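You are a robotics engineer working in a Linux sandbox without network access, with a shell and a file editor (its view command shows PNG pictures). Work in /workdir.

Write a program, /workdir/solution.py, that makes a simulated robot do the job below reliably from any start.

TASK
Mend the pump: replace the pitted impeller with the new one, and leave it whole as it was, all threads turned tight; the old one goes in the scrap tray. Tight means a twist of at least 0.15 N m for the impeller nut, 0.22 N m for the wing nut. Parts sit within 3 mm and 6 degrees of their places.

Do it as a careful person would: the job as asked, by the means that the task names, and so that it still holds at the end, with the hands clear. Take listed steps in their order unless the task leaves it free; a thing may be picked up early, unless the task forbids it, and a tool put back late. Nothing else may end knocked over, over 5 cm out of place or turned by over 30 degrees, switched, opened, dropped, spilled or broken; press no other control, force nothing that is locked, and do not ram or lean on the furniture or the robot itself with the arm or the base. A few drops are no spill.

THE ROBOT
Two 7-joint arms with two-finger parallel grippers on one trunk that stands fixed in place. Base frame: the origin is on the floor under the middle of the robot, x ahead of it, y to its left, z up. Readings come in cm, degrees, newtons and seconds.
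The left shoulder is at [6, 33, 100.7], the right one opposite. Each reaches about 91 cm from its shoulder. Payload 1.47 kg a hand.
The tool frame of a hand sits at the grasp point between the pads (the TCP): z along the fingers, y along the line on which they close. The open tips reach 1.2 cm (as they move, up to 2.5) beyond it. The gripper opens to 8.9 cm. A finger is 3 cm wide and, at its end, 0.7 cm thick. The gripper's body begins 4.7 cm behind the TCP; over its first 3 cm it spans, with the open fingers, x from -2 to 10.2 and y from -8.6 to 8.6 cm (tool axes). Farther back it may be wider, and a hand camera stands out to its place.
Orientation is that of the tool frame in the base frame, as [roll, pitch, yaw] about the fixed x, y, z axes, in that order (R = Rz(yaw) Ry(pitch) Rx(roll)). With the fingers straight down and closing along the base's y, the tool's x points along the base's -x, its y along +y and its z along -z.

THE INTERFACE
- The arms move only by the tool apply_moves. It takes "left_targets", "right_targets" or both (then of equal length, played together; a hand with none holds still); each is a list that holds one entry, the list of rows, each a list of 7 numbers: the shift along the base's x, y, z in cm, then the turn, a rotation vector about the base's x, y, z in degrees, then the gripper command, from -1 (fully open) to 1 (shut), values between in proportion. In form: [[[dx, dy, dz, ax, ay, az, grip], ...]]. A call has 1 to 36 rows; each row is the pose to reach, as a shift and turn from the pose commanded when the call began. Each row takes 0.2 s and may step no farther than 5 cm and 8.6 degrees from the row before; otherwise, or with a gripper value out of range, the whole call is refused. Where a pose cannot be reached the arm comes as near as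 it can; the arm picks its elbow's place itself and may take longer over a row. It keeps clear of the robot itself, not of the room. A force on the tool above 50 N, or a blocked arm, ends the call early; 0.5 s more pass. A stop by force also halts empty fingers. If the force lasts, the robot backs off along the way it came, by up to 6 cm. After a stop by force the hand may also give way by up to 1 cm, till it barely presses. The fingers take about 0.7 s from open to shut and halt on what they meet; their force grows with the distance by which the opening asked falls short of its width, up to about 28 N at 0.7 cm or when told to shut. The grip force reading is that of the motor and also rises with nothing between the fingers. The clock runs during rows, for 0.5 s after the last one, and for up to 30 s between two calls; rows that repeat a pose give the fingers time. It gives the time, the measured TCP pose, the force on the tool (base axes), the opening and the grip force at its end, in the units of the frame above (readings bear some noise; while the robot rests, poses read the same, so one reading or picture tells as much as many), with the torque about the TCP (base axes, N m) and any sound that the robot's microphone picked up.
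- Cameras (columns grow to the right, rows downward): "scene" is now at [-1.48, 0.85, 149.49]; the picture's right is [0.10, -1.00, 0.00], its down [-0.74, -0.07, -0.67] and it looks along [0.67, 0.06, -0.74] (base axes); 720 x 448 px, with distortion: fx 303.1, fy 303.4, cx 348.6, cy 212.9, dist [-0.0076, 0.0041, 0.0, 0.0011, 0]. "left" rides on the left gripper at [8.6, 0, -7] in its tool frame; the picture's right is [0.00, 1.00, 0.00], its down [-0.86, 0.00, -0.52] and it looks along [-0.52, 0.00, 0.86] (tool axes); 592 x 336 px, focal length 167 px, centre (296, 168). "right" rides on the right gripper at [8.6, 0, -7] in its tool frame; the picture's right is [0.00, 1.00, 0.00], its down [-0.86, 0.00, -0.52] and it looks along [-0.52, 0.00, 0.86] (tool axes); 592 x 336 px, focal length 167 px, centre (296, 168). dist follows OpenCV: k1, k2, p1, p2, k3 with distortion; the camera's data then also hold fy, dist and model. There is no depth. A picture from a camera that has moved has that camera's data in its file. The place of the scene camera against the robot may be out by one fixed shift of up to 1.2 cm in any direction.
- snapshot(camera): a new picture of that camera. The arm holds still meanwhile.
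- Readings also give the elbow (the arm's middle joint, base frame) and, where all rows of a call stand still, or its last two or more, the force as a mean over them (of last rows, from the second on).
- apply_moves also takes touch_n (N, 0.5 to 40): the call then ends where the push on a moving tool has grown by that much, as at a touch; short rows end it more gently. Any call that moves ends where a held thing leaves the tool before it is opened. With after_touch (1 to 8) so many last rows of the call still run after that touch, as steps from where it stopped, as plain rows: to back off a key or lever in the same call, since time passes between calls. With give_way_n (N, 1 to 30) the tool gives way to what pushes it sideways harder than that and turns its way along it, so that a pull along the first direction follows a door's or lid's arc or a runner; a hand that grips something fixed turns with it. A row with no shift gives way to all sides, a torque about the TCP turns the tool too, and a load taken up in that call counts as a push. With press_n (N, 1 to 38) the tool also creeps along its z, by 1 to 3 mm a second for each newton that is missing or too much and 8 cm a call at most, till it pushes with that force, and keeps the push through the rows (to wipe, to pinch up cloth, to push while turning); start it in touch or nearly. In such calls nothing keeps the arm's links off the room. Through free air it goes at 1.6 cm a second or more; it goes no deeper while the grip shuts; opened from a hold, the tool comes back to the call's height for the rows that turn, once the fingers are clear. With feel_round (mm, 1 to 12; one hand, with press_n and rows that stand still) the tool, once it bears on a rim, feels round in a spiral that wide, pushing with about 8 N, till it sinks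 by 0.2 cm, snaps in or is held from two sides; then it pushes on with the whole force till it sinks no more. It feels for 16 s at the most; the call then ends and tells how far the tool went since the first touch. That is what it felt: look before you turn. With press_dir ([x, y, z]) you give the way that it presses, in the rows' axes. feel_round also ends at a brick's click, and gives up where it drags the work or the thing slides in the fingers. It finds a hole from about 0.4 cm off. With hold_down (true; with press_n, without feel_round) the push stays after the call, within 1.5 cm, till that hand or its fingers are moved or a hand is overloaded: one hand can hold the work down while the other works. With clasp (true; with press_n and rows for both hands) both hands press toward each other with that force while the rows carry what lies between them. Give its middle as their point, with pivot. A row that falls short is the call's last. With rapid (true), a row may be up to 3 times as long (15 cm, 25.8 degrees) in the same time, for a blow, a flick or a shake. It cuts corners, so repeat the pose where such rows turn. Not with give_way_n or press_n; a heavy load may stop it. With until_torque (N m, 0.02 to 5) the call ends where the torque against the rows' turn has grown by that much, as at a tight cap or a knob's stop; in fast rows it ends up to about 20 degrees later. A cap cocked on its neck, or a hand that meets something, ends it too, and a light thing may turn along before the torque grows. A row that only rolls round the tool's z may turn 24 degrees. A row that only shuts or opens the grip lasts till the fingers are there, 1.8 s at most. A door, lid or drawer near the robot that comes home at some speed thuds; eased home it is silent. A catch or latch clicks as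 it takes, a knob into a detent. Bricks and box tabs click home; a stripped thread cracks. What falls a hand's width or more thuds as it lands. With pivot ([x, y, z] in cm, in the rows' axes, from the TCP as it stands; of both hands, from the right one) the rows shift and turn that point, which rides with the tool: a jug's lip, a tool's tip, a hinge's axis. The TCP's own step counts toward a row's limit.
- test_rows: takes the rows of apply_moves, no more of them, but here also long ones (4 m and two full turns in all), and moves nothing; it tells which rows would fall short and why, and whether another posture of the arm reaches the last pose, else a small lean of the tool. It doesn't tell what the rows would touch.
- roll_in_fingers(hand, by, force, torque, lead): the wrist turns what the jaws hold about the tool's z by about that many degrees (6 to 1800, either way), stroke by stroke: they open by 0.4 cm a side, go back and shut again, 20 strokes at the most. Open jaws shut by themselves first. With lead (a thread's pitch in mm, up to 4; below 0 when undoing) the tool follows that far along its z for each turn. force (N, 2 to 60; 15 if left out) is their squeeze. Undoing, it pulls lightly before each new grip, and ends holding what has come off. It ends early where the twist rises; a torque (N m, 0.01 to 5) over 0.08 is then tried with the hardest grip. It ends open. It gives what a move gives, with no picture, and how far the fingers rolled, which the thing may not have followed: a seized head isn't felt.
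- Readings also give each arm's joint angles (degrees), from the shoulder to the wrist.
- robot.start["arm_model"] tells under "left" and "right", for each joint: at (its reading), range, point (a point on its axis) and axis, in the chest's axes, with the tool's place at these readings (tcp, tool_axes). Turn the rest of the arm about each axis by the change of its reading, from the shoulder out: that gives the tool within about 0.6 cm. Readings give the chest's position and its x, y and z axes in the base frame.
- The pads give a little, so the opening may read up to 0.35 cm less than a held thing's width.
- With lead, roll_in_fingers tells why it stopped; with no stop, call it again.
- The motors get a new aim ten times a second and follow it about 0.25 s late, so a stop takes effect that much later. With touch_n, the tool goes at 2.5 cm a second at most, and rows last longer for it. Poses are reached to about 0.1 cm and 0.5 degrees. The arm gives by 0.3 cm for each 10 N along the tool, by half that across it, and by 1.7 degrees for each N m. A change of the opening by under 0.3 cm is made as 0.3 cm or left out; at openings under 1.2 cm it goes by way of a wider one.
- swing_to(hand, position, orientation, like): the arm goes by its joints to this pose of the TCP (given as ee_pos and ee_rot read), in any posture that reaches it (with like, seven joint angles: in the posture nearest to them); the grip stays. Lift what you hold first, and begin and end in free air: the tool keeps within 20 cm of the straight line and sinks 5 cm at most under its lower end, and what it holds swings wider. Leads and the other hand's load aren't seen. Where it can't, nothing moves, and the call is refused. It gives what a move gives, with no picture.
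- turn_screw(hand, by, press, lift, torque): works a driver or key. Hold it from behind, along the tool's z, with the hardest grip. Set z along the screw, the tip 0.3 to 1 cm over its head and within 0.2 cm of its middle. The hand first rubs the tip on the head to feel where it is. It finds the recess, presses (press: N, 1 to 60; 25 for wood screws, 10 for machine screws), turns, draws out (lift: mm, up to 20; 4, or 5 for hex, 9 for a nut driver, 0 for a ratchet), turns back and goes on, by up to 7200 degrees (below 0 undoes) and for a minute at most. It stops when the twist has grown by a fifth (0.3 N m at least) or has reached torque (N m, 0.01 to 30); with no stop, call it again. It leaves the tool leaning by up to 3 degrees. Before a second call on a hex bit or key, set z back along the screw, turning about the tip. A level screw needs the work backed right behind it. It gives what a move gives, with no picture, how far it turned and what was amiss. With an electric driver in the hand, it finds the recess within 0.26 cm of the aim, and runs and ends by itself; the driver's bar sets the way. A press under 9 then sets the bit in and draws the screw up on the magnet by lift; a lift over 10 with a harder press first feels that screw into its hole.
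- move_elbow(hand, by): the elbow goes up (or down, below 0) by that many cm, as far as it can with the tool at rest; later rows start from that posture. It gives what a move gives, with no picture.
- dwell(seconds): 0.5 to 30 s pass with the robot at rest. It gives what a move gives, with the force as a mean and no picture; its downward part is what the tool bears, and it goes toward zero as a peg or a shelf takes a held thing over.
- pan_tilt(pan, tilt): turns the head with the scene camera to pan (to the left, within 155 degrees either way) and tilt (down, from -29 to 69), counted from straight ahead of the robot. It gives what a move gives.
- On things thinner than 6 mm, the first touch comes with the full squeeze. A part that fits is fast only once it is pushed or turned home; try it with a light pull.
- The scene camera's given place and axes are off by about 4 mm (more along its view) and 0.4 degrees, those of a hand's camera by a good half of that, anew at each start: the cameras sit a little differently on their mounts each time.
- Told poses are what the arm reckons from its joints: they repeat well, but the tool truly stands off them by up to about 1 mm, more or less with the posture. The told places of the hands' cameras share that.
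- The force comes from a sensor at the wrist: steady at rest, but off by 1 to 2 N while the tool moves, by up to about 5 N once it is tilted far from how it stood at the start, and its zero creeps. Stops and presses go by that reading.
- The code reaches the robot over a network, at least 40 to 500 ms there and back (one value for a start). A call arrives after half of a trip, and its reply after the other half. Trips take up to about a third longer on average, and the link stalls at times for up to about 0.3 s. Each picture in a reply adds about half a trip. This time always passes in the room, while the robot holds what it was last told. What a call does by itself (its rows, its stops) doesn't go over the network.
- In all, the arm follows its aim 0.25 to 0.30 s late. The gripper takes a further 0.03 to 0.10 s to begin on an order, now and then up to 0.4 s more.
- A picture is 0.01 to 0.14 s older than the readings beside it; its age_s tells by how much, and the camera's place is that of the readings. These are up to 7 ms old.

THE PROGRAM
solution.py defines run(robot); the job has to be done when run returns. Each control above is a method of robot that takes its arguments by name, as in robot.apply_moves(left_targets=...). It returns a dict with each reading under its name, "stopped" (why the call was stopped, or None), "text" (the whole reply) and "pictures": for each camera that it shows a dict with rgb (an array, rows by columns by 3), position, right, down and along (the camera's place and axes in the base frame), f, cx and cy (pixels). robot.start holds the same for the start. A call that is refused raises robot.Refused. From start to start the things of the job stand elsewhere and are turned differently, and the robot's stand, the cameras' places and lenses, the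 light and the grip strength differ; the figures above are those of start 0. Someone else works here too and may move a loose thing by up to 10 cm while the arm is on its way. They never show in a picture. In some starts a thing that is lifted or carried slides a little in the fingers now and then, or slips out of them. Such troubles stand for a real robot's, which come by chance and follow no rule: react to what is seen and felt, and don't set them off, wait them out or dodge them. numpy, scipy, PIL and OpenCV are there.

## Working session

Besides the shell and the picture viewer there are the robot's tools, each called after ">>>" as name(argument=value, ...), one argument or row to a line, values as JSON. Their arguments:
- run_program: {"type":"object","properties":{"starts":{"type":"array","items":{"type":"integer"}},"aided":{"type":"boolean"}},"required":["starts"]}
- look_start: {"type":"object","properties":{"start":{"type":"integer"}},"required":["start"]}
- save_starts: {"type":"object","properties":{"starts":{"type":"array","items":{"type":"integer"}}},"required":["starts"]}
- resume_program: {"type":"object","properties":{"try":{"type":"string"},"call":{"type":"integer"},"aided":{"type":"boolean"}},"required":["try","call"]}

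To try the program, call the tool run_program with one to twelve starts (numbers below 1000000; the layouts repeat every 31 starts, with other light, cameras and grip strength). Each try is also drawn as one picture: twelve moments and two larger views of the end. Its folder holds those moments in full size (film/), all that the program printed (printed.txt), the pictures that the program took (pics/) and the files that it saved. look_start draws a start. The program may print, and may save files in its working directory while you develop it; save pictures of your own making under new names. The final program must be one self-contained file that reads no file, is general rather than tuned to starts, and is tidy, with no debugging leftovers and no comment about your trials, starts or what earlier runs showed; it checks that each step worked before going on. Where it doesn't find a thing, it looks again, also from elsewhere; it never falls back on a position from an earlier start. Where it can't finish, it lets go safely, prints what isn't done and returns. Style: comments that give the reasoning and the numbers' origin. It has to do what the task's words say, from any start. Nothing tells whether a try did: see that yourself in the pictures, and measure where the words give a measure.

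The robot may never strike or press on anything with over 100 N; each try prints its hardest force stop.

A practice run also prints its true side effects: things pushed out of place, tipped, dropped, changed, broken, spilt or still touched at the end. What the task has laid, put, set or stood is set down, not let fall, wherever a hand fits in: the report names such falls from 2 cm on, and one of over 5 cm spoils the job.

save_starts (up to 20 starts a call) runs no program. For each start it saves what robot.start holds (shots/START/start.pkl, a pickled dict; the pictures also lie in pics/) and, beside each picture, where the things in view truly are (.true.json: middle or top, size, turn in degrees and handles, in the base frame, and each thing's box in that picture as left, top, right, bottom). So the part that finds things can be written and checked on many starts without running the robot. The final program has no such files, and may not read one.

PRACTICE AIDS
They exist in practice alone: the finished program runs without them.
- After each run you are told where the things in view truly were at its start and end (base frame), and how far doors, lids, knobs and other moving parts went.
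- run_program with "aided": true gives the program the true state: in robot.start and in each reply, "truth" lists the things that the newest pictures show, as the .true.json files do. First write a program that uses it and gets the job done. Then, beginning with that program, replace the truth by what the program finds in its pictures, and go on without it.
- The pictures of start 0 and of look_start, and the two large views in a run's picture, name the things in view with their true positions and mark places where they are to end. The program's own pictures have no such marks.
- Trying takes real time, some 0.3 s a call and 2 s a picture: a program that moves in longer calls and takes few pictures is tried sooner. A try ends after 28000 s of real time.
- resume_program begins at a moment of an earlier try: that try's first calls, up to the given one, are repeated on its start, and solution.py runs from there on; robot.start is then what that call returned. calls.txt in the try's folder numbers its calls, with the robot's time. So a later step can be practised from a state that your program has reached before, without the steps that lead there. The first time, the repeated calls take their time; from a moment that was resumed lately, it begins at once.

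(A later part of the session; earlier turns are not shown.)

View /workdir/m.png

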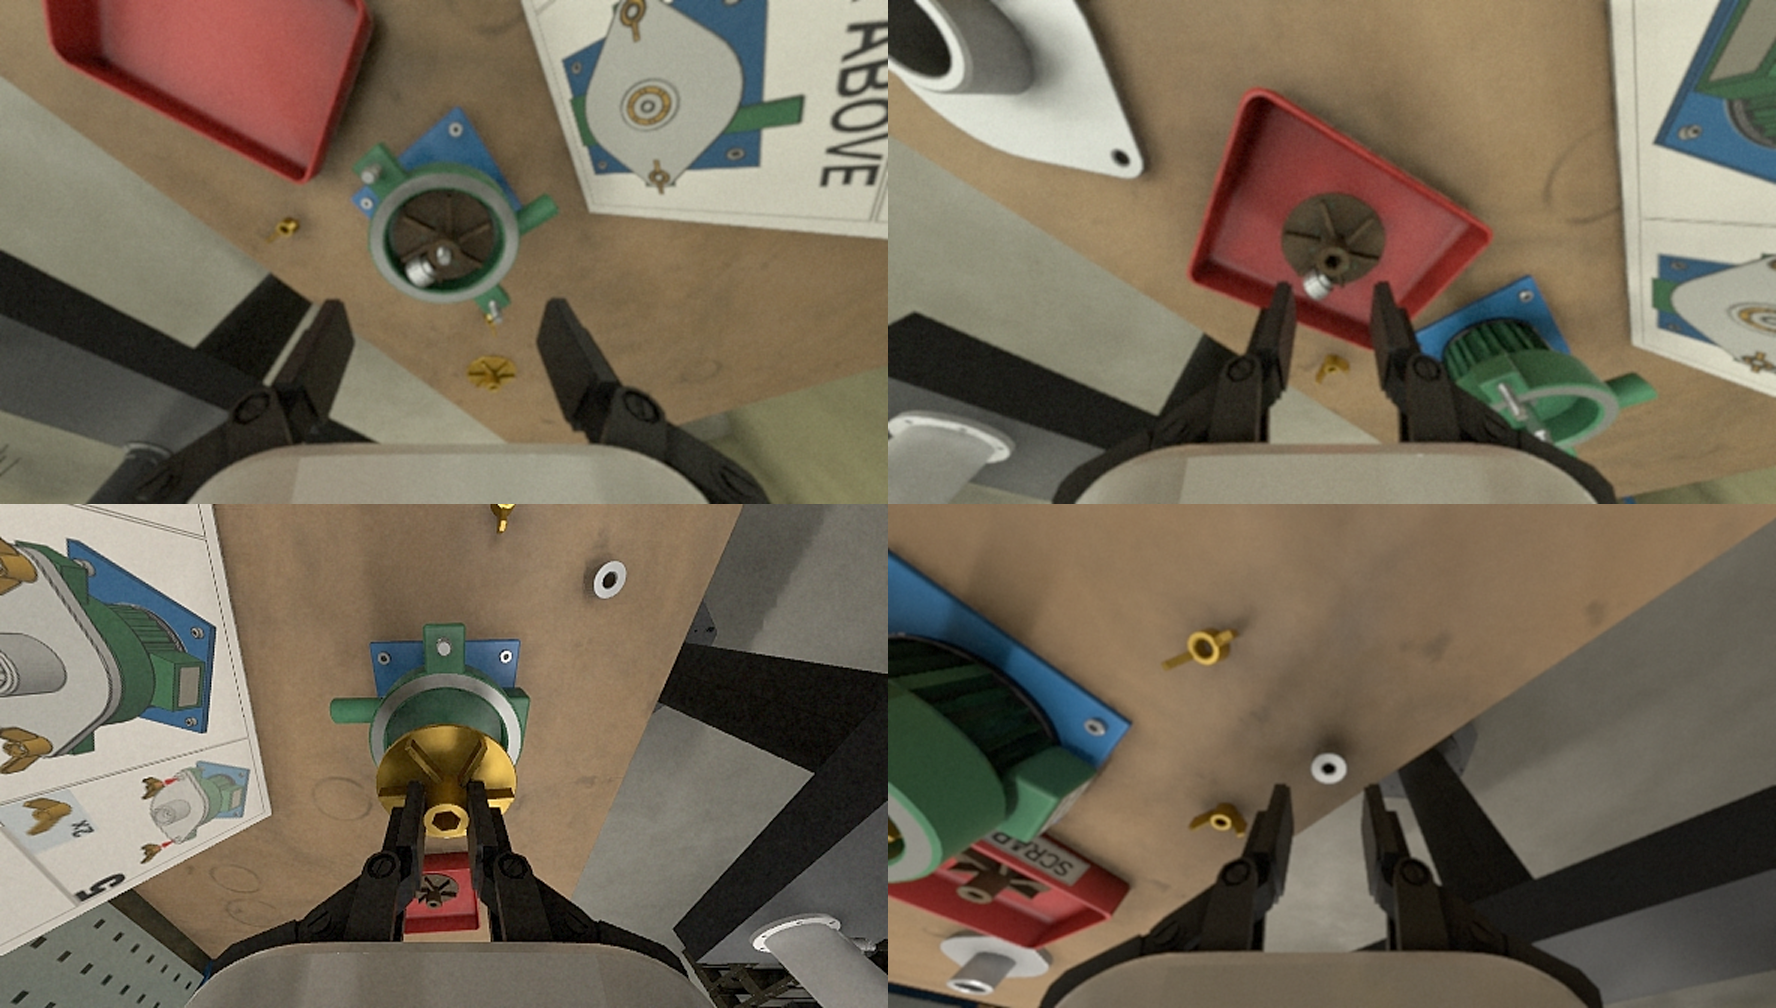

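```bash
cd /workdir; ls; ls runs | tail -30; wc -l src/*; cat build.sh; cat dev/hook.py; cat dev/sub.py dev/e2.py dev/lg.sh
```

```text
build.sh
dev
lib0.py
m.png
m2.png
mont.py
pics
runs
shots
solution.py
src
start0
summ.py
007_start4
008_start0
009_start0
010_start0
011_start0
012_start0
013_start0
014_start0
014_start1
014_start4
015_start0
015_start1
015_start6
016_start1
017_start0
017_start1
017_start4
017_start6
018_start10
018_start11
018_start12
018_start13
018_start14
018_start2
018_start3
018_start4
018_start5
018_start7
018_start8
018_start9
   13 src/1_head.py
  115 src/2_models.py
  346 src/3_vision.py
  216 src/4_motion.py
  629 src/5_job.py
 1319 total
#!/bin/bash
# build.sh [debug]
cd /workdir; cat src/[1-9]_*.py > solution.py; [ "$1" = debug ] && cat dev/hook.py >> solution.py; python3 -m pyflakes solution.py 2>/dev/null; python3 -c "import ast;ast.parse(open('/workdir/solution.py').read())"; wc -l solution.py


# ---- development hook ----
import pickle as _pk, traceback as _tb, inspect as _ins, sys as _sys
np.set_printoptions(precision=2, suppress=True, linewidth=220)
_S = {"n": 0, "calls": 0, "truth": None, "t": 0, "seen": {}, "depth": 0}
_print = print; _log = open("log.txt", "w")
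def print(*a):
    _print(*a, file=_log, flush=True)
    if not str(a[0]).startswith(" "): _print(f"[#{_S['calls']}]", *a)
def _stack():
    return ">".join(f.function for f in _ins.stack()[::-1] if f.function in vars(Job) and f.function not in ("run", "insist"))
def _truth(reply):
    for x in reply.get("truth") or []:
        if "centre" in x and x["name"] != "leaflet":
            key = (x["name"], tuple(x["centre"]), x["yaw"], x["tilt"])
            if key not in _S["seen"]:
                _S["seen"][key] = 1
                print("            T", x["name"], x["centre"][:2], "foot", x["foot_top_z"][0], "yaw", x["yaw"], "tilt", x["tilt"])
class _Robot:
    def __init__(s, r): s.r = r; s.start = r.start; s.Refused = r.Refused; _truth(r.start)
    def apply_moves(s, **k):
        r = s.r.apply_moves(**k); _S["calls"] += 1; _S["t"] = r["t"]
        h = "left" if "left_targets" in k else "right"; rows = k[h + "_targets"][0]
        o = {a: b for a, b in k.items() if "targets" not in a}
        ex = " OUT:" + r["text"].split("out of reach")[1][:160] if "out of reach" in r["text"] else ""
        print(f"  #{_S['calls']} {r['t']:.0f} {_stack()[-44:]} {h[0]} n{len(rows)} {np.array(rows[-1])[[0,1,2,5]]} {o or ''} -> {r[h+'_ee_pos']} {r[h+'_ee_rot']} F{r[h+'_force']} Tz {r[h+'_ft_torque'][2]} w {r[h+'_grip_width']} g {r[h+'_gripper_force']} q {r[h+'_joint angles'][2]:.0f} {r[h+'_joint angles'][6]:.0f}", (r["stopped"] or "")[:90], ex)
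        _truth(r); return r
    def snapshot(s, **k):
        r = s.r.snapshot(**k); _S["calls"] += 1; _S["truth"] = r.get("truth"); _truth(r); return r
    def swing_to(s, **k):
        r = s.r.swing_to(**k); _S["calls"] += 1; h = k["hand"]; print(f"  #{_S['calls']} {r['t']:.0f} swing", h, np.array(k["position"]), r[h + "_ee_pos"], r[h + "_ee_rot"], r[h + "_joint angles"]); return r
    def pan_tilt(s, **k): _S["calls"] += 1; return s.r.pan_tilt(**k)
_vi = View.__init__
def _view(self, picture, mount=np.zeros(6), hand=None):
    _vi(self, picture, mount, hand); _S["n"] += 1; self.id = _S["n"]
    p = {k: v for k, v in picture.items() if k != "rgb"}; p["png"] = cv2.imencode(".png", picture["rgb"])[1].tobytes()
    _pk.dump({"pic": p, "mount": np.array(mount), "hand": hand and (np.array(hand[0]), hand[1].as_quat(), hand[2]), "truth": _S["truth"], "where": _stack()}, open(f"v{self.id:03d}.pkl", "wb"))
    print(f"  #{_S['calls']} VIEW {self.id} {_stack()}")
View.__init__ = _view
def _name(shape): return next(k for k, v in globals().items() if v is shape)
_m, _f, _v = match, fit, vane_yaw
def match(view, shape, near, radius, avoid=()):
    r = _m(view, shape, near, radius, avoid); print(f"      match v{view.id} {_name(shape)} near {np.array(near)} r{radius} -> {r[0]:.2f} {r[1]}"); return r
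def fit(views, shape, pose, freedom, mount=None):
    r = _f(views, shape, pose, freedom, mount); print(f"      fit v{views[0].id} {_name(shape)} from {np.array(pose)} -> {r[0]} q {r[1]:.2f}", r[2] if mount is not None else ""); return r
def vane_yaw(views, pose):
    r = _v(views, pose); print(f"      vanes v{views[0].id} -> {r[0]:.1f} {r[1]:.2f}"); return r
def run(robot):
    try:
        Job(_Robot(robot)).run()
    except Exception:
        print("CRASH", _tb.format_exc())
    print("END t", _S["t"])
def sub(f,a,b,n=1):
    s=open(f).read(); assert s.count(a)>=1,(f,a)
    if n==1: assert s.count(a)==1,(f,a,s.count(a))
    open(f,'w').write(s.replace(a,b))
def between(f,a,b,new):
    s=open(f).read(); assert s.count(a)==1,(a,s.count(a)); i=s.index(a); j=s.index(b,i+len(a)); open(f,'w').write(s[:i]+new+s[j:])
O='/workdir/src/2_models.py';M='/workdir/src/4_motion.py'; J='/workdir/src/5_job.py'; V='/workdir/src/3_vision.py'; H='/workdir/dev/hook.py'
import sys,glob,pickle; sys.path.insert(0,'/workdir/dev')
import numpy as np
for f in ['1_head','2_models','3_vision','4_motion']: exec(open(f'/workdir/src/{f}.py').read())
from vz import mont
np.set_printoptions(precision=3,suppress=True,linewidth=200)
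def rv(run,n):
    d=pickle.load(open(f'/workdir/runs/{run}/v{n:03d}.pkl','rb')); p=dict(d['pic']); p['rgb']=cv2.imdecode(np.frombuffer(p['png'],np.uint8),cv2.IMREAD_COLOR)
    h=d['hand']; h=h and (h[0],Rotation.from_quat(h[1]),h[2])
    v=View(p,d['mount'],h); v.raw=p['rgb']; v.d=d; v.name=f'{run}:{n}'; v.hand=h; return v
def tr(v,name):
    return [x for x in (v.d['truth'] or []) if x['name'].startswith(name)]
def draw(v,shape,pose,half=100,k=2.5,reach=2,mask=True):
    pose=np.array(pose,float)
    uv=v.project(pose[:3]+[0,0,shape.level]); off=half-uv
    M=np.array([[k,0,off[0]*k],[0,k,off[1]*k]],float)
    src=v.raw.copy()
    if mask: src[...,2]=np.where(v.clear>0,src[...,2],np.minimum(255,src[...,2]+50.))
    im=cv2.warpAffine(src,M,(int(2*half*k),int(2*half*k)),flags=cv2.INTER_CUBIC); im=(255*(im/255.)**0.8).astype(np.uint8)
    pts,n,px,w=find_edges(v,shape,pose,reach)
    for q,e,ww in zip(v.project(placed(pts,pose)),px,w):
        cv2.circle(im,tuple(np.int32(np.round((q+off)*k))),1,(0,255,255),-1)
        if ww>0.3: cv2.circle(im,tuple(np.int32(np.round((e+off)*k))),1,(255,0,255),-1)
    cv2.putText(im,v.name[-28:],(5,18),0,0.5,(255,255,0),1); return im
#!/bin/bash
# lg.sh run from to : log lines between calls
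f=/workdir/runs/$1/log.txt; [ -f $f ] || f=/workdir/runs/$1/printed.txt
awk -v a=$2 -v b=$3 '/^  #[0-9]+ /{n=substr($1,2)+0} n>=a && n<=b' $f | sed -E 's/stopped in row ([0-9]+) \([a-z ]+\): (.{28}).*/STOP\1 \2/; s/ Tz [-0-9.]+ w/ w/; s/ q -?[0-9]+ -?[0-9]+//; s/ +/ /g' | cut -c1-${4:-200}
```

```bash
cd /workdir; cat src/1_head.py src/2_models.py src/3_vision.py
```

```text
"""Replace the pitted impeller of the coolant pump with the new one.

The order is that of the leaflet: wing nuts, cover, impeller nut and old impeller come off; the new
impeller, its nut, the cover and the wing nuts go on. Parts wait on the bench in between.

Lengths are in cm, angles in degrees, all in the robot's base frame. A pose is (x, y, z, yaw) of the
middle of a part's foot.
"""
import cv2
import numpy as np
from scipy.optimize import least_squares
from scipy.spatial.transform import Rotation


# ----------------------------------------------------------------------------------------------
# Geometry helpers and the shapes of the parts
# ----------------------------------------------------------------------------------------------

UP = np.array([0.0, 0.0, 1.0])


def wrap(angle, period=360.0):
    """The angle brought within half a period of zero."""
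    return (angle + period / 2) % period - period / 2


def heading(angle):
    return np.array([np.cos(np.radians(angle)), np.sin(np.radians(angle))])


def distance(a, b):
    """Distance on the bench, heights aside."""
    return float(np.hypot(a[0] - b[0], a[1] - b[1]))


def placed(points, pose):
    """Points of a part's own frame in the base frame."""
    c, s = heading(pose[3])
    return np.asarray(points) @ np.array([[c, s, 0], [-s, c, 0], [0, 0, 1]]) + pose[:3]


def finger_reach(opening):
    """How far the fingertips stand beyond the TCP: they swing on 5.5 cm links."""
    return np.sqrt(5.467 ** 2 - (opening / 2 - 0.935) ** 2) - 3.0


def circle(radius, z, x=0.0, corners=48, start=0.0):
    return np.array([[x, 0, z] + radius * np.append(heading(start + 360 * i / corners), 0)
                     for i in range(corners)])


def cylinder(radius, foot, top, x=0.0):
    return np.vstack([circle(radius, foot, x), circle(radius, top, x)])


def box(xs, ys, zs):
    return np.array([[x, y, z] for x in xs for y in ys for z in zs], float)


class Shape:
    """A part as the cameras and the fingers meet it.

    solids: convex bodies (as their corners) whose joint outline is the part's outline.
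    holes: rims on its top that are dark inside.
    level: the height over its foot at which most of its outline lies.
    period: the turn after which its outline repeats (0: it is round).
    """

    def __init__(self, colour, solids, holes, level, period):
        self.colour, self.solids, self.holes = colour, solids, holes
        self.level, self.period = level, period
        corners = np.vstack(solids)
        self.radius = float(np.hypot(corners[:, 0], corners[:, 1]).max())
        self.height = float(corners[:, 2].max())


# The sizes below were measured in close pictures of the parts; rounded edges count as a little less.
STUD_SPAN = 6.8
WING = np.array([[x, y, z] for y in (-0.17, 0.17)
                 for x, z in ((0.6, 0.25), (0.96, 0.25), (1.88, 1.3), (1.82, 2.04), (1.56, 2.2), (0.6, 1.24))])
WING_NUT = Shape("brass", [np.vstack([circle(0.8, 0), circle(0.68, 1.27)]), WING, WING * [-1, 1, 1]],
                 [circle(0.41, 1.27)], level=1.2, period=180)
COVER = Shape("steel", [np.vstack([cylinder(5.36, 0.43, 0.88), cylinder(1.17, 0.43, 0.88, STUD_SPAN),
                                   cylinder(1.17, 0.43, 0.88, -STUD_SPAN)]), cylinder(2.1, 0.88, 3.55)],
              [circle(1.5, 3.54)], level=0.9, period=180)
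# The nut's bright side mirrors the bench, so only its upper part has an outline to rely on.
NUT = Shape("steel", [cylinder(1.06, 1.2, 1.58)], [circle(0.42, 1.58)], level=1.5, period=0)
NEW_IMPELLER, OLD_IMPELLER = (
    Shape(colour, [cylinder(3.78, 0, 0.23), cylinder(1.08, 0.23, 2.55)],
          [circle(0.585, 2.52, corners=6, start=30)], level=0.2, period=0) for colour in ("brass", "rust"))
TRAY = Shape("red", [box((-7.9, 7.9), (-6.4, 6.4), (0, 3))], [], level=2, period=180)
TRAY_FLOOR = 0.4
TRAY_RIM = np.vstack([box((-8, 8), np.linspace(-6.5, 6.5, 11), (3,)), box(np.linspace(-8, 8, 13), (-6.5, 6.5), (3,))])

# The pump's pose is that of its cover. It stands this high over the bench; the boss is its top.
PUMP_HEIGHT = 7.4
BOSS_TOP = 3.6
STUD_TOP = 1.75
# Points on the pump's body, for keeping clear: housing, ears, studs, the spout or the junction box
# on either side, and the foot plate.
PUMP_BODY = np.vstack([circle(5.6, 0.5), box(np.linspace(-8.7, 8.7, 13), (-1.2, 1.2), (0.5,)),
                       box((-STUD_SPAN, 0, STUD_SPAN), (0,), (STUD_TOP,)),
                       box(np.linspace(-3.2, 3.2, 5), (-7.9, -6.7, 6.7, 7.9), (-0.2,)),
                       box(np.linspace(-6.2, 6.2, 9), np.linspace(-6.2, 6.2, 9), (-6.2,))])
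# Both threads are right-handed M8 x 1.25: a nut is free once its foot is about level with the tip.
LEAD = 0.125 / 360


class Part:
    """A part that is handled.

    seat: its pose on the pump, in the pump's frame.
    width: the opening read when it is held; opening: the one to come down on it with.
    bite: how high over its foot the fingertips end. That keeps them 0.2 cm or more off what it sits on.
    grip_yaw: the hand's yaw against the part's, give or take half a turn (None: any).
    thread: how far its foot rises before it is free; tight: the twist that the task asks for.
    """

    def __init__(self, name, shape, seat, width, opening, bite, grip_yaw=None, thread=0.0, tight=0.0):
        self.name, self.shape, self.seat = name, shape, np.array(seat, float)
        self.width, self.opening, self.bite, self.grip_yaw = width, opening, bite, grip_yaw
        self.thread, self.tight = thread, tight
        self.pose = None  # where it was last seen or let go

    def grasp_point(self, foot, rotation):
        """The TCP for taking it there. The corner of a tilted finger, 1.5 cm off its middle, dips."""
        along = rotation.apply(UP)
        return foot[:3] + UP * (self.bite + 1.5 * np.hypot(*along[:2])) - finger_reach(self.width) * along

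# ----------------------------------------------------------------------------------------------
# Seeing
# ----------------------------------------------------------------------------------------------

# Colours are told apart by u = log(R/G) and v = log(G/B), which shadows leave alone. The bench top
# fills most of every picture and serves as the colour card: each picture is balanced so that the
# wood has its usual colour.
WOOD_U, WOOD_V = 0.22, 0.34


def ramp(x, zero, one):
    return np.clip((x - zero) / (one - zero), 0, 1)


def sample(image, pixels):
    """The image between its pixels, 0 outside of it."""
    pixels = np.float32(pixels)
    return cv2.remap(image, pixels[..., 0], pixels[..., 1], cv2.INTER_LINEAR)


def fill(mask, corners):
    hull = cv2.convexHull(np.float32(np.clip(corners, -1e4, 1e4)))
    cv2.fillConvexPoly(mask, np.int32(np.round(hull * 16)), 1, shift=4)


class View:
    """One picture with its camera.

    mount: the correction of the told camera, as a shift and a turn in the camera's own axes.
    hand: TCP, tool rotation and opening, if the camera rides on a hand that hides part of the view.
    """

    def __init__(self, picture, mount=np.zeros(6), hand=None):
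        self.rgb = np.float32(picture["rgb"])
        self.told_place = np.array(picture["position"], float)
        self.told_axes = Rotation.from_matrix(
            np.array([picture["right"], picture["down"], picture["along"]], float).T).as_matrix()
        self.focal = np.array([picture["f"], picture.get("fy", picture["f"])], float)
        self.centre = np.array([picture["cx"], picture["cy"]], float)
        self.lens = picture.get("dist")
        self.remount(mount)
        self.clear = self._unhidden(hand)
        self._balance()
        self._colours = {}

    def remount(self, mount):
        self.place = self.told_place + self.told_axes @ mount[:3]
        self.axes = self.told_axes @ Rotation.from_rotvec(mount[3:], degrees=True).as_matrix()

    def project(self, points):
        seen = (np.asarray(points, float) - self.place) @ self.axes
        xy = seen[..., :2] / np.maximum(seen[..., 2:], 0.05)
        if self.lens is not None:
            k1, k2, p1, p2, k3 = self.lens
            xy = np.clip(xy, -2, 2)
            x, y = xy[..., 0], xy[..., 1]
            r = x * x + y * y
            radial = 1 + r * (k1 + r * (k2 + r * k3))
            xy = np.stack([x * radial + 2 * p1 * x * y + p2 * (r + 2 * x * x),
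                           y * radial + p1 * (r + 2 * y * y) + 2 * p2 * x * y], -1)
        return self.centre + self.focal * xy

    def _unhidden(self, hand):
        """1 where the picture shows the room, 0 on the hand's own fingers and body."""
        hidden = np.zeros(self.rgb.shape[:2], np.uint8)
        if hand is not None:
            tcp, rotation, opening = hand
            pad, tip = opening / 2, finger_reach(opening)
            bodies = [box((-9, 2.3), (-9, 9), (-4.4, -5))]
            for side in (-1, 1):
                fingertip = box((-1.6, 1.6), side * np.array([pad - 0.1, pad + 0.9]), (tip + 0.1, tip - 4))
                finger = box((-1.7, 1.7), side * np.array([pad, pad + 1.6]), (tip - 1.4, tip - 6))
                knuckle = box((-2, 2), side * np.array([pad - 0.1, pad + 2.4]), (tip - 3.6,))
                root = box((-2, 2), side * np.array([1.5, pad + 5]), (-4.7,))
                bodies += [fingertip, finger, np.vstack([knuckle, root])]
            for body in bodies:
                fill(hidden, self.project(rotation.apply(body) + tcp))
        hidden[[0, 1, -2, -1], :] = hidden[:, [0, 1, -2, -1]] = 1
        return np.float32(1 - hidden)

    def hide(self, shape, pose):
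        """Count what a held part covers as hidden."""
        hidden = np.zeros(self.clear.shape, np.uint8)
        for solid in shape.solids:
            fill(hidden, self.project(placed(np.vstack([solid, solid * [1, 1, 0] - [0, 0, 0.5]]), pose)))
        self.clear = self.clear * (1 - cv2.dilate(hidden, np.ones((11, 11), np.uint8)))

    def _balance(self):
        logs = np.log(cv2.GaussianBlur(self.rgb, (0, 0), 0.8) + 3)
        u, v = logs[..., 0] - logs[..., 1], logs[..., 1] - logs[..., 2]
        # The wood is the commonest brown; its colour is so even that the mode is sharp. Under a warm
        # cast grey things look brown too, so the deeper browns count for more.
        brown = (self.clear > 0) & (abs(u - WOOD_U) < 0.17) & (abs(v - WOOD_V) < 0.19) & (logs[..., 1] > 3.5)
        wood = np.array([WOOD_U, WOOD_V, np.log(100)])
        if brown.sum() > 500:
            counts, us, vs = np.histogram2d(u[brown], v[brown], bins=34, weights=np.exp(5 * (u + v)[brown]))
            i, j = np.unravel_index(cv2.GaussianBlur(counts, (0, 0), 1).argmax(), counts.shape)
            brown &= (abs(u - us[i:i + 2].mean()) < 0.05) & (abs(v - vs[j:j + 2].mean()) < 0.06)
            wood = np.array([np.median(channel[brown]) for channel in (u, v, logs[..., 1])])
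        self.u, self.v = np.float32(u - wood[0] + WOOD_U), np.float32(v - wood[1] + WOOD_V)
        self.light = np.float32(np.exp(logs[..., 1] - wood[2]))
        self.rgb = cv2.GaussianBlur(self.rgb, (0, 0), 0.6) / np.float32(np.exp(wood[2]))

    def colour(self, name):
        """How surely each pixel has that colour, from 0 to 1. Limits lie midway between colours."""
        if name not in self._colours:
            u, v, light = self.u, self.v, self.light
            tests = {
                "wood": lambda: [ramp(abs(u - WOOD_U), 0.1, 0.05), ramp(abs(v - WOOD_V), 0.14, 0.08),
                                 ramp(light, 0.3, 0.45)],
                "steel": lambda: [ramp(u + 0.6 * v, 0.36, 0.22), ramp(u, -0.24, -0.12),
                                  ramp(v, -0.25, -0.1), ramp(light, 0.2, 0.35)],
                "brass": lambda: [ramp(v - 0.12 * np.minimum(1, 2 - light), 0.36, 0.62), ramp(u, -0.15, 0),
                                  ramp(u, 0.95, 0.75)],
                # Rust has the hue of the wood at 0.6 of its brightness. On a log scale that step is
                # the same in the light and in the hand's shadow.
                "rust": lambda: [ramp(np.log(light), 0, -1), ramp(u, -0.1, 0.03), ramp(u, 0.75, 0.55),
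                                 ramp(v, 0.85, 0.65)],
                "red": lambda: [ramp(u, 0.5, 0.8), ramp(v, 0.55, 0.35)],
                "green": lambda: [ramp(u, -0.2, -0.4), ramp(v, 0.05, 0.2)],
                "blue": lambda: [ramp(u, -0.15, -0.35), ramp(v, -0.05, -0.2)],
            }[name]()
            self._colours[name] = np.float32(np.min(tests, axis=0))
        return self._colours[name]

    def from_above(self, image, middle, z, half, step):
        """The image as a map of the level z: rows run along x, columns along y."""
        offsets = step * np.arange(-round(half / step), round(half / step) + 1)
        x, y = np.meshgrid(middle[0] + offsets, middle[1] + offsets, indexing="ij")
        return sample(image, self.project(np.stack([x, y, np.full_like(x, z)], -1)))

    def onto_level(self, points, z):
        """Where the sight lines through these points meet the level z."""
        rays = points - self.place
        return self.place[:2] + rays[:, :2] * ((z - self.place[2]) / np.minimum(rays[:, 2:], -0.5))


def match(view, shape, near, radius, avoid=()):
    """Search a level for a part, within radius of the pose near. Gives the score and the pose.

    The score is the share of the part's colour inside its outline less that in a band round it:
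    1 for a clean sight. Hidden pixels count for neither. avoid lists (place, radius) to leave out.
    """
    step = max(0.06, shape.radius / 30, radius / 160)
    band = max(2, round(min(0.8, 0.45 * shape.radius) / step))
    margin = round((shape.radius + 1.5 * shape.height) / step) + band
    span = max(1, round(radius / step))
    level = near[2] + shape.level
    half = (span + margin) * step
    clear = view.from_above(view.clear, near, level, half, step)
    votes = view.from_above(view.clear * (2 * view.colour(shape.colour) - 1), near, level, half, step)
    offsets = step * np.arange(-span, span + 1)
    x, y = np.meshgrid(near[0] + offsets, near[1] + offsets, indexing="ij")
    outside = np.hypot(x - near[0], y - near[1]) > radius + step
    for place, clearing in avoid:
        outside |= np.hypot(x - place[0], y - place[1]) < clearing
    best = (-1.0, np.array(near, float))
    for yaw in near[3] + (np.arange(-0.5, 0.5, 1 / 24) * shape.period if shape.period else np.zeros(1)):
        pose = np.append(near[:3], yaw)
        inner = np.zeros((2 * margin + 1,) * 2, np.uint8)
        for solid in shape.solids:
            fill(inner, (view.onto_level(placed(solid, pose), level) - near[:2])[:, ::-1] / step + margin)
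        outer = cv2.dilate(inner, cv2.getStructuringElement(cv2.MORPH_ELLIPSE, (2 * band + 1,) * 2)) - inner
        scores = 0
        for sign, zone in ((0.5, inner), (-0.5, outer)):
            zone = np.float32(zone / max(1, zone.sum()))
            seen = cv2.matchTemplate(clear, zone, cv2.TM_CCORR)
            scores = scores + sign * cv2.matchTemplate(votes, zone, cv2.TM_CCORR) / np.maximum(seen, 0.45)
        scores[outside] = -1
        i, j = np.unravel_index(scores.argmax(), scores.shape)
        if scores[i, j] > best[0]:
            best = (float(scores[i, j]), pose + [offsets[i], offsets[j], 0, 0])
    return best


def along_outline(view, corners, pose):
    """Points 1.5 px apart on the outline of a convex body, with the outward normals in the picture."""
    pixels = view.project(placed(corners, pose))
    order = cv2.convexHull(np.float32(pixels), returnPoints=False)[:, 0]
    order = np.append(order, order[0])
    sides = np.diff(pixels[order], axis=0)
    lengths = np.maximum(np.linalg.norm(sides, axis=1), 1e-6)
    ends = np.append(0, np.cumsum(lengths))
    spots = np.arange(0.5, ends[-1], max(1.5, ends[-1] / 400))
    k = np.searchsorted(ends, spots, side="right") - 1
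    share = ((spots - ends[k]) / lengths[k])[:, None]
    points = corners[order[k]] * (1 - share) + corners[order[k + 1]] * share
    normals = sides[k][:, ::-1] * [1, -1] / lengths[k, None]
    normals *= np.sign(np.sum(normals * (pixels[order[k]] - pixels.mean(0)), axis=1))[:, None]
    return points, normals


def find_edges(view, shape, pose, reach):
    """Pair points on the part's outline and holes with the edges within reach (px) of them.

    Gives the points in the part's frame, their normals, the edges' pixels and a weight for each.
    """
    steps = np.arange(-reach - 2, reach + 2.1, 0.5)
    covers = []
    for solid in shape.solids:
        covers.append(np.zeros(view.clear.shape, np.float32))
        fill(covers[-1], view.project(placed(solid, pose)))
    covered = np.sum(covers, axis=0)
    found = []
    for index, corners in enumerate(shape.solids + shape.holes):
        points, normals = along_outline(view, corners, pose)
        if not len(points):
            continue
        pixels = view.project(placed(points, pose))
        across = pixels[:, None] + steps[:, None] * normals[:, None]
        rgb = sample(view.rgb, across)
        slope = np.linalg.norm(rgb[:, 6:-2] - rgb[:, 2:-6], axis=2)
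        if index < len(covers):
            visible = sample(covered - covers[index], (pixels + 1.5 * normals)[None])[0] < 0.1
            inside = sample(view.colour(shape.colour), across)
        else:
            visible = True
            inside = -np.log(rgb.sum(2) + 0.1)
        visible = visible & (sample(view.clear, pixels[:, None] + [[-1.5], [1.5]] * normals[:, None]).min(1) > 0.9)
        # The colour says which edge is the part's; the steepest slope says just where it lies.
        drop = np.clip(inside[:, :-8] - inside[:, 8:], 0, 1)
        merit = slope * drop * np.exp(-0.5 * (steps[4:-4] / reach) ** 2)
        rows, k = np.arange(len(points)), merit.argmax(1)
        window = np.exp(-0.5 * (steps[4:-4] - steps[4:-4][k, None]) ** 2 / 1.2 ** 2) * slope ** 2
        shift = window @ steps[4:-4] / (window.sum(1) + 1e-9)
        weights = ramp(drop[rows, k], 0.2, 0.6) * ramp(slope[rows, k], 0.03, 0.12)
        found.append([part[visible] for part in (points, normals, pixels + shift[:, None] * normals, weights)])
    return [np.concatenate(parts) for parts in zip(*found)]


def fit(views, shape, pose, freedom, mount=None):
    """Fit a part's pose to the edges in one or more views. Gives pose, share of fitting edges, mount.

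    freedom: how far x, y, z and yaw may be off. With mount, the camera's mount is fitted too; it
    is told to about 0.25 cm and 0.25 degrees.
    """
    start = np.append(pose, np.zeros(6) if mount is None else mount)
    prior = np.append(pose, np.zeros(6))
    spread = np.append(freedom, np.full(6, 0.0 if mount is None else 0.25))
    free = spread > 0
    state = start.copy()

    def misses(values, edges):
        state[free] = values
        result = []
        for view, (points, normals, pixels, _) in zip(views, edges):
            if mount is not None:
                view.remount(state[4:])
            result.append(np.sum((view.project(placed(points, state[:4])) - pixels) * normals, axis=1))
        return np.concatenate(result)

    def costs(values, edges, weights, scale):
        miss = misses(values, edges)
        # Neighbouring edge points err alike, so each counts for little against the prior.
        return np.append(0.5 * weights * miss / np.sqrt(1 + abs(miss) / scale),
                         (values - prior[free]) / spread[free])

    for reach in (5, 3.5, 2.5, 2):
        edges = [find_edges(view, shape, state[:4], reach) for view in views]
        weights = np.concatenate([edge[3] for edge in edges])
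        if weights.sum() < 8:
            return np.array(pose, float), 0.0, mount
        values = least_squares(costs, state[free], args=(edges, weights, reach / 8), max_nfev=12).x
        miss = misses(values, edges)
    return state[:4], float(np.mean((abs(miss) < 1) & (weights > 0.3))), state[4:]


def vane_yaw(views, pose):
    """The yaw of an impeller (it repeats every 60 degrees) and how well its vanes show, up to 6.

    Each vane's top is lighter than the flank that faces the camera. The vanes lie a little
    behind the corners of the six-sided bore, and are swept back.
    """
    top = np.linspace([0.51, 1.5, 0.93], [0.72, 3.2, 0.93], 12)
    yaws = pose[3] + np.arange(-30, 30, 0.5)
    scores = np.zeros(len(yaws))
    for view in views:
        light = np.log(view.rgb[..., :2].sum(2) + 0.1)
        for i, yaw in enumerate(yaws):
            for vane in range(6):
                turned = np.append(pose[:3], yaw + 60 * vane)
                facing = np.sign((view.place - placed(top[6], turned))[:2] @ heading(turned[3]))
                pixels = view.project(placed([top, top + [0.17 * facing, 0, -0.48]], turned))
                upper, lower = sample(light, pixels)
                scores[i] += np.tanh(4 * np.mean((upper - lower) * sample(view.clear, pixels).min(0)))
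    peak = yaws[scores.argmax()]
    offsets = wrap(yaws - peak, 60)
    weights = np.maximum(scores - 0.6 * scores.max(), 1e-9) * (abs(offsets) < 6)
    return peak + weights @ offsets / weights.sum(), scores.max() / len(views)


class BenchMap:
    """The bench from above, as the head's camera shows it. An earlier map fills in what an arm hides."""

    MIDDLE, HALF, STEP = np.array([60.0, 0.0]), 65.0, 0.5

    def __init__(self, view, z, earlier=None):
        self.view, self.z = view, z
        offsets = np.arange(-self.HALF, self.HALF + 0.1, self.STEP)
        self.places = np.stack(np.meshgrid(offsets, offsets, indexing="ij"), -1) + self.MIDDLE
        # The bench's front face is of the same wood as its top, but much darker.
        bare = self.layer("wood") & (view.from_above(view.light, self.MIDDLE, z, self.HALF, self.STEP) > 0.68)
        count, labels, stats, _ = cv2.connectedComponentsWithStats(np.uint8(bare))
        self.bare = labels == 1 + np.argmax(stats[1:, cv2.CC_STAT_AREA]) if count > 1 else bare
        if earlier is not None:
            self.bare |= (earlier.bare > 0) & ~self.layer("red") & ~self.layer("brass")
        # Specks of a cell or two are stains.
        self.bare = cv2.morphologyEx(np.uint8(self.bare), cv2.MORPH_CLOSE, np.ones((3, 3), np.uint8))
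        self._room = self.STEP * cv2.distanceTransform(self.bare, cv2.DIST_L2, 5)

    def layer(self, colour):
        return self.view.from_above(self.view.colour(colour), self.MIDDLE, self.z, self.HALF, self.STEP) > 0.5

    def room(self, places):
        """How far the bare bench extends round each of these places."""
        cells = np.int32(np.round((places[..., :2] - self.MIDDLE + self.HALF) / self.STEP))
        cells = np.clip(cells, 0, len(self._room) - 1)
        return self._room[cells[..., 0], cells[..., 1]]

    def pumps(self):
        """Places that may be the pump, the likeliest first.

        It is green on a blue plate and has bench round it, which the leaflet's drawings have not.
        """
        green, blue = self.layer("green"), self.layer("blue")
        painted = cv2.morphologyEx(np.uint8(green | blue), cv2.MORPH_CLOSE, np.ones((5, 5), np.uint8))
        count, labels = cv2.connectedComponents(painted)
        found = []
        for label in range(1, count):
            blob = labels == label
            rim = (cv2.dilate(np.uint8(blob), np.ones((9, 9), np.uint8)) > 0) & ~blob
            score = min((blob & green).sum(), (blob & blue).sum()) * self.bare[rim].mean() * self.STEP ** 2
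            if score > 2:
                found.append((score, self.places[blob].mean(0)))
        return [place for _, place in sorted(found, key=lambda entry: -entry[0])]

    def leaflet(self, pump):
        """Points on the leaflet: a white card that stands behind the pump and leans back by 20 degrees."""
        x, y = np.moveaxis(self.places - pump[:2], -1, 0)
        # The pump's own top, as grey as the card, shows up to 16 cm behind its foot.
        white = self.layer("steel") & (x > 8) & (abs(y) < 32) & ((x > 17) | (abs(y) > 11))
        white = cv2.morphologyEx(np.uint8(white), cv2.MORPH_OPEN, np.ones((3, 3), np.uint8))
        columns = np.flatnonzero(white.any(0))[::3]
        feet = self.places[white.argmax(0)[columns], columns]
        return np.array([[x + 0.36 * up, y, self.z + up] for x, y in feet for up in range(0, 24, 2)]).reshape(-1, 3)
```

```bash
cd /workdir; cat src/4_motion.py
```

```text
# ----------------------------------------------------------------------------------------------
# Moving
# ----------------------------------------------------------------------------------------------

FULL_OPENING = 8.87
# The hand camera's told place and its right, down and along, in the tool frame.
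CAMERA_PLACE = np.array([8.56, 0, -7.05])
CAMERA_AXES = np.array([[0, 1, 0], [-0.856, 0, -0.517], [-0.517, 0, 0.856]])


class Trouble(Exception):
    """A step did not work out; it may on another try."""


def tool_rotation(yaw, tilt=0.0):
    """Fingers down. At yaw 0 the camera is on the robot's side; a tilt swings the fingers toward it."""
    return Rotation.from_euler("yz", [180 + tilt, yaw], degrees=True)


def grip_for(opening):
    return 1 - 2 * min(opening / FULL_OPENING, 1)


def clearance(tcp, rotation, opening, points):
    """The least distance from these points to the hand: its fingers, knuckles, body and wrist."""
    pad, tip = opening / 2, finger_reach(opening)
    lows = np.array([[-1.6, -pad - 1.6, -5], [-2, -pad - 4.5, -5], [-2, -8.6, -8], [-4.5, -8.6, -30]])
    highs = np.array([[1.6, pad + 1.6, tip], [2, pad + 4.5, tip - 3.6], [10.2, 8.6, -4.7], [11.5, 8.6, -7.7]])
    local = rotation.inv().apply(points - tcp)[:, None]
    return float(np.linalg.norm(local - np.clip(local, lows, highs), axis=2).min())


class Hand:
    """One arm with its gripper and camera."""

    def __init__(self, robot, side):
        self.robot, self.side, self.reading = robot, side, robot.start
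        self.sign = 1 if side == "left" else -1
        self.shoulder = np.add(robot.start["chest position"], robot.start["arm_model"][side]["point"][0])
        # The camera's told place is steadier than the TCP's reading and stands a little off it.
        self.offsets = []
        # Rows count from the commanded pose, so that is kept track of.
        self.aim, self.aim_rotation, self.grip = self.position, self.rotation, -1.0
        self.mount = np.zeros(6)
        self.zero = 0.0
        self.pump = None  # the pump's pose as this arm measures it; each arm errs in its own way
        self.part = None  # what it carries
        self.hold = None  # that part's foot in the tool frame, and its yaw against the hand's
        self.resting = False

    def read(self, name):
        return np.array(self.reading[f"{self.side}_{name}"], float)

    @property
    def position(self):
        return self.read("ee_pos") + (np.mean(self.offsets, axis=0) if self.offsets else 0)

    @property
    def rotation(self):
        return Rotation.from_euler("xyz", self.read("ee_rot"), degrees=True)

    @property
    def opening(self):
        return float(self.read("grip_width"))

    @property
    def pull(self):
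        """How hard something holds the tool down. The sensor's zero creeps, so it is taken anew at each look."""
        return float(self.zero - self.read("force")[2])

    def bearing(self, place):
        return float(np.degrees(np.arctan2(place[1] - self.shoulder[1], place[0] - self.shoulder[0])))

    @property
    def yaw(self):
        """The commanded yaw, unwrapped. The wrist can turn from 20 to 340 degrees past the bearing."""
        across = self.aim_rotation.apply([0, 1, 0])
        rough = self.bearing(self.aim) + 180 + self.sign * self.read("joint angles")[6]
        return rough + wrap(np.degrees(np.arctan2(-across[0], across[1])) - rough)

    @property
    def tilt(self):
        return float(np.degrees(np.arcsin(self.aim_rotation.apply([1, 0, 0])[2])))

    def yaws(self, place, yaw, period):
        """The yaws that the wrist can take at that place, whole periods from the given one."""
        least = self.bearing(place) + 20
        return np.arange(least + (yaw - least) % period, least + 320, period)

    def shortfall(self, tcp, rotation):
        """By how much that pose is out of reach, measured on the level.

        From the arm's model: the wrist's middle lies 24.7 cm behind the TCP and 7.6 cm toward the
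        shoulder, and with the elbow still a little bent it gets 64.4 cm from the shoulder.
        """
        wrist = tcp - 24.7 * rotation.apply(UP) - self.shoulder
        return float(np.hypot(wrist[0], wrist[1]) - 7.6 - np.sqrt(max(64.4 ** 2 - wrist[2] ** 2, 0)))

    def play(self, rows, **stops):
        """Run the rows and say why they stopped, if they did."""
        rows = np.array(rows, float)
        self.resting = False
        self.reading = self.robot.apply_moves(**{f"{self.side}_targets": [rows.tolist()]}, **stops)
        stopped, text = self.reading["stopped"] or "", self.reading["text"]
        self.grip = rows[-1, 6]
        fell_short = "out of reach" in text and np.linalg.norm(self.aim + rows[-1, :3] - self.position) > 0.5
        if "lies on the row's line" in text:
            way = rows[-1, :3] / max(np.linalg.norm(rows[-1, :3]), 1e-9)
            self.aim = self.aim + way * ((self.position - self.aim) @ way)
        elif stopped or "out of reach" in text or "press_n" in stops:
            self.aim, self.aim_rotation = self.position, self.rotation
        else:
            self.aim = self.aim + rows[-1, :3]
            self.aim_rotation = Rotation.from_rotvec(rows[-1, 3:6], degrees=True) * self.aim_rotation
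        if self.part and ("left the tool" in stopped or self.opening < self.part.width - 0.5):
            self.part = None
            raise Trouble("it slipped out of the fingers")
        if stopped and not stops:
            raise Trouble(f"the arm {stopped}")
        if fell_short and not stopped:
            raise Trouble("the arm fell short")
        return stopped

    def swing(self, place, yaw, tilt=0.0):
        """Go by the joints, to the posture with the elbow up and the whole arm in one upright plane."""
        rotation, bearing = tool_rotation(yaw, tilt), self.bearing(place)
        like = [-self.sign * bearing, 35, 0, 80, 0, 70, self.sign * (yaw - bearing - 180)]
        place = np.array(place, float)
        place[:2] -= max(0, self.shortfall(place, rotation)) * heading(bearing)
        self.resting = False
        self.reading = self.robot.swing_to(hand=self.side, position=place.tolist(), like=like,
                                           orientation=rotation.as_euler("xyz", degrees=True).tolist())
        self.aim, self.aim_rotation = self.position, self.rotation
        if self.reading["stopped"]:
            raise Trouble(f"the arm {self.reading['stopped']}")
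        self.aim_rotation = rotation

    @property
    def wound(self):
        """Rolling the wrist makes the elbow wander sideways, which in the end takes a joint to its stop."""
        return abs(self.read("joint angles")[2]) > 60

    def glide(self, place=None, yaw=None, tilt=None):
        """Go through free air in a straight line, easing in and out. What is out of reach is drawn in."""
        start = np.array([*self.aim, self.yaw, self.tilt])
        goal = np.array([*(self.aim if place is None else place), self.yaw if yaw is None else yaw,
                         self.tilt if tilt is None else tilt])
        askew = (tool_rotation(*start[3:]).inv() * self.aim_rotation).as_rotvec(degrees=True)
        way = goal - start
        # Easing makes the longest step 1.57 times the mean, which has to stay under 5 cm and 8.6 degrees.
        steps = max(np.linalg.norm(way[:3]) / 2.6, (np.linalg.norm(way[3:]) + np.linalg.norm(askew)) / 5.2, 1)
        calls = int(np.ceil(steps / 32))
        count = int(np.ceil(steps / calls))
        for call in range(calls):
            rows = []
            for share in (call + (1 - np.cos(np.pi * np.arange(1, count + 1) / count)) / 2) / calls:
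                state = start + share * way
                rotation = tool_rotation(*state[3:]) * Rotation.from_rotvec((1 - share) * askew, degrees=True)
                tcp = state[:3]
                tcp[:2] -= max(0, self.shortfall(tcp, rotation)) * heading(self.bearing(tcp))
                rows.append([*(tcp - self.aim), *(rotation * self.aim_rotation.inv()).as_rotvec(degrees=True),
                             self.grip])
            self.play(rows)

    def feel_to(self, z, force, step=0.25):
        """Go straight up or down to the height z. True if something stopped it with that force."""
        while abs(z - self.aim[2]) > 0.02:
            way = np.clip(z - self.aim[2], -36 * step, 36 * step)
            count = min(36, int(np.ceil(abs(way) / step)))
            if self.play([[0, 0, way * i / count, 0, 0, 0, self.grip] for i in range(1, count + 1)], touch_n=force):
                return True
            if abs(way) < 36 * step:
                break
        return False

    def roll(self, angle, rise=0.0, step=22.5):
        """Rows that roll the tool about the upright while it rises."""
        count = max(1, int(np.ceil(abs(angle) / step)))
        return [[0, 0, rise * i / count, 0, 0, angle * i / count, self.grip] for i in range(1, count + 1)]

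    def feel_round(self):
        """Bear on a rim and circle until the held part sinks over what it has to go on."""
        self.play([[0, 0, 0, 0, 0, 0, self.grip]] * 3, press_n=8, feel_round=4)

    def open(self, opening):
        self.part = None
        if self.grip != grip_for(opening):
            self.play([[0, 0, 0, 0, 0, 0, grip_for(opening)]])

    def close(self, part):
        self.play([[0, 0, 0, 0, 0, 0, 1]])
        self.check_grip(part)

    def check_grip(self, part):
        if abs(self.opening - part.width) > 0.25:
            raise Trouble(f"the fingers closed to {self.opening:.1f} cm, not to its {part.width:.1f}")

    def carry(self, part, pose):
        """Note that the part is held, and how. The fingers centre it on the line along which they close."""
        self.part = part
        self.hold = np.append(self.aim_rotation.inv().apply(pose[:3] - self.aim) * [1, 0, 1], pose[3] - self.yaw)

    def carried_pose(self):
        return np.append(self.aim + self.aim_rotation.apply(self.hold[:3]), self.yaw + self.hold[3])

    def look(self):
        """A picture from the hand's camera. The hand has to be free, since its place is taken from it."""
        picture = self.robot.snapshot(camera=self.side)["pictures"][self.side]
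        rotation = Rotation.from_matrix(
            np.array([picture["right"], picture["down"], picture["along"]]).T @ CAMERA_AXES)
        self.aim = picture["position"] - rotation.apply(CAMERA_PLACE)
        self.offsets.append(self.aim - self.read("ee_pos"))
        self.zero = self.read("force")[2]
        return View(picture, self.mount, (self.aim, rotation, self.opening))
```

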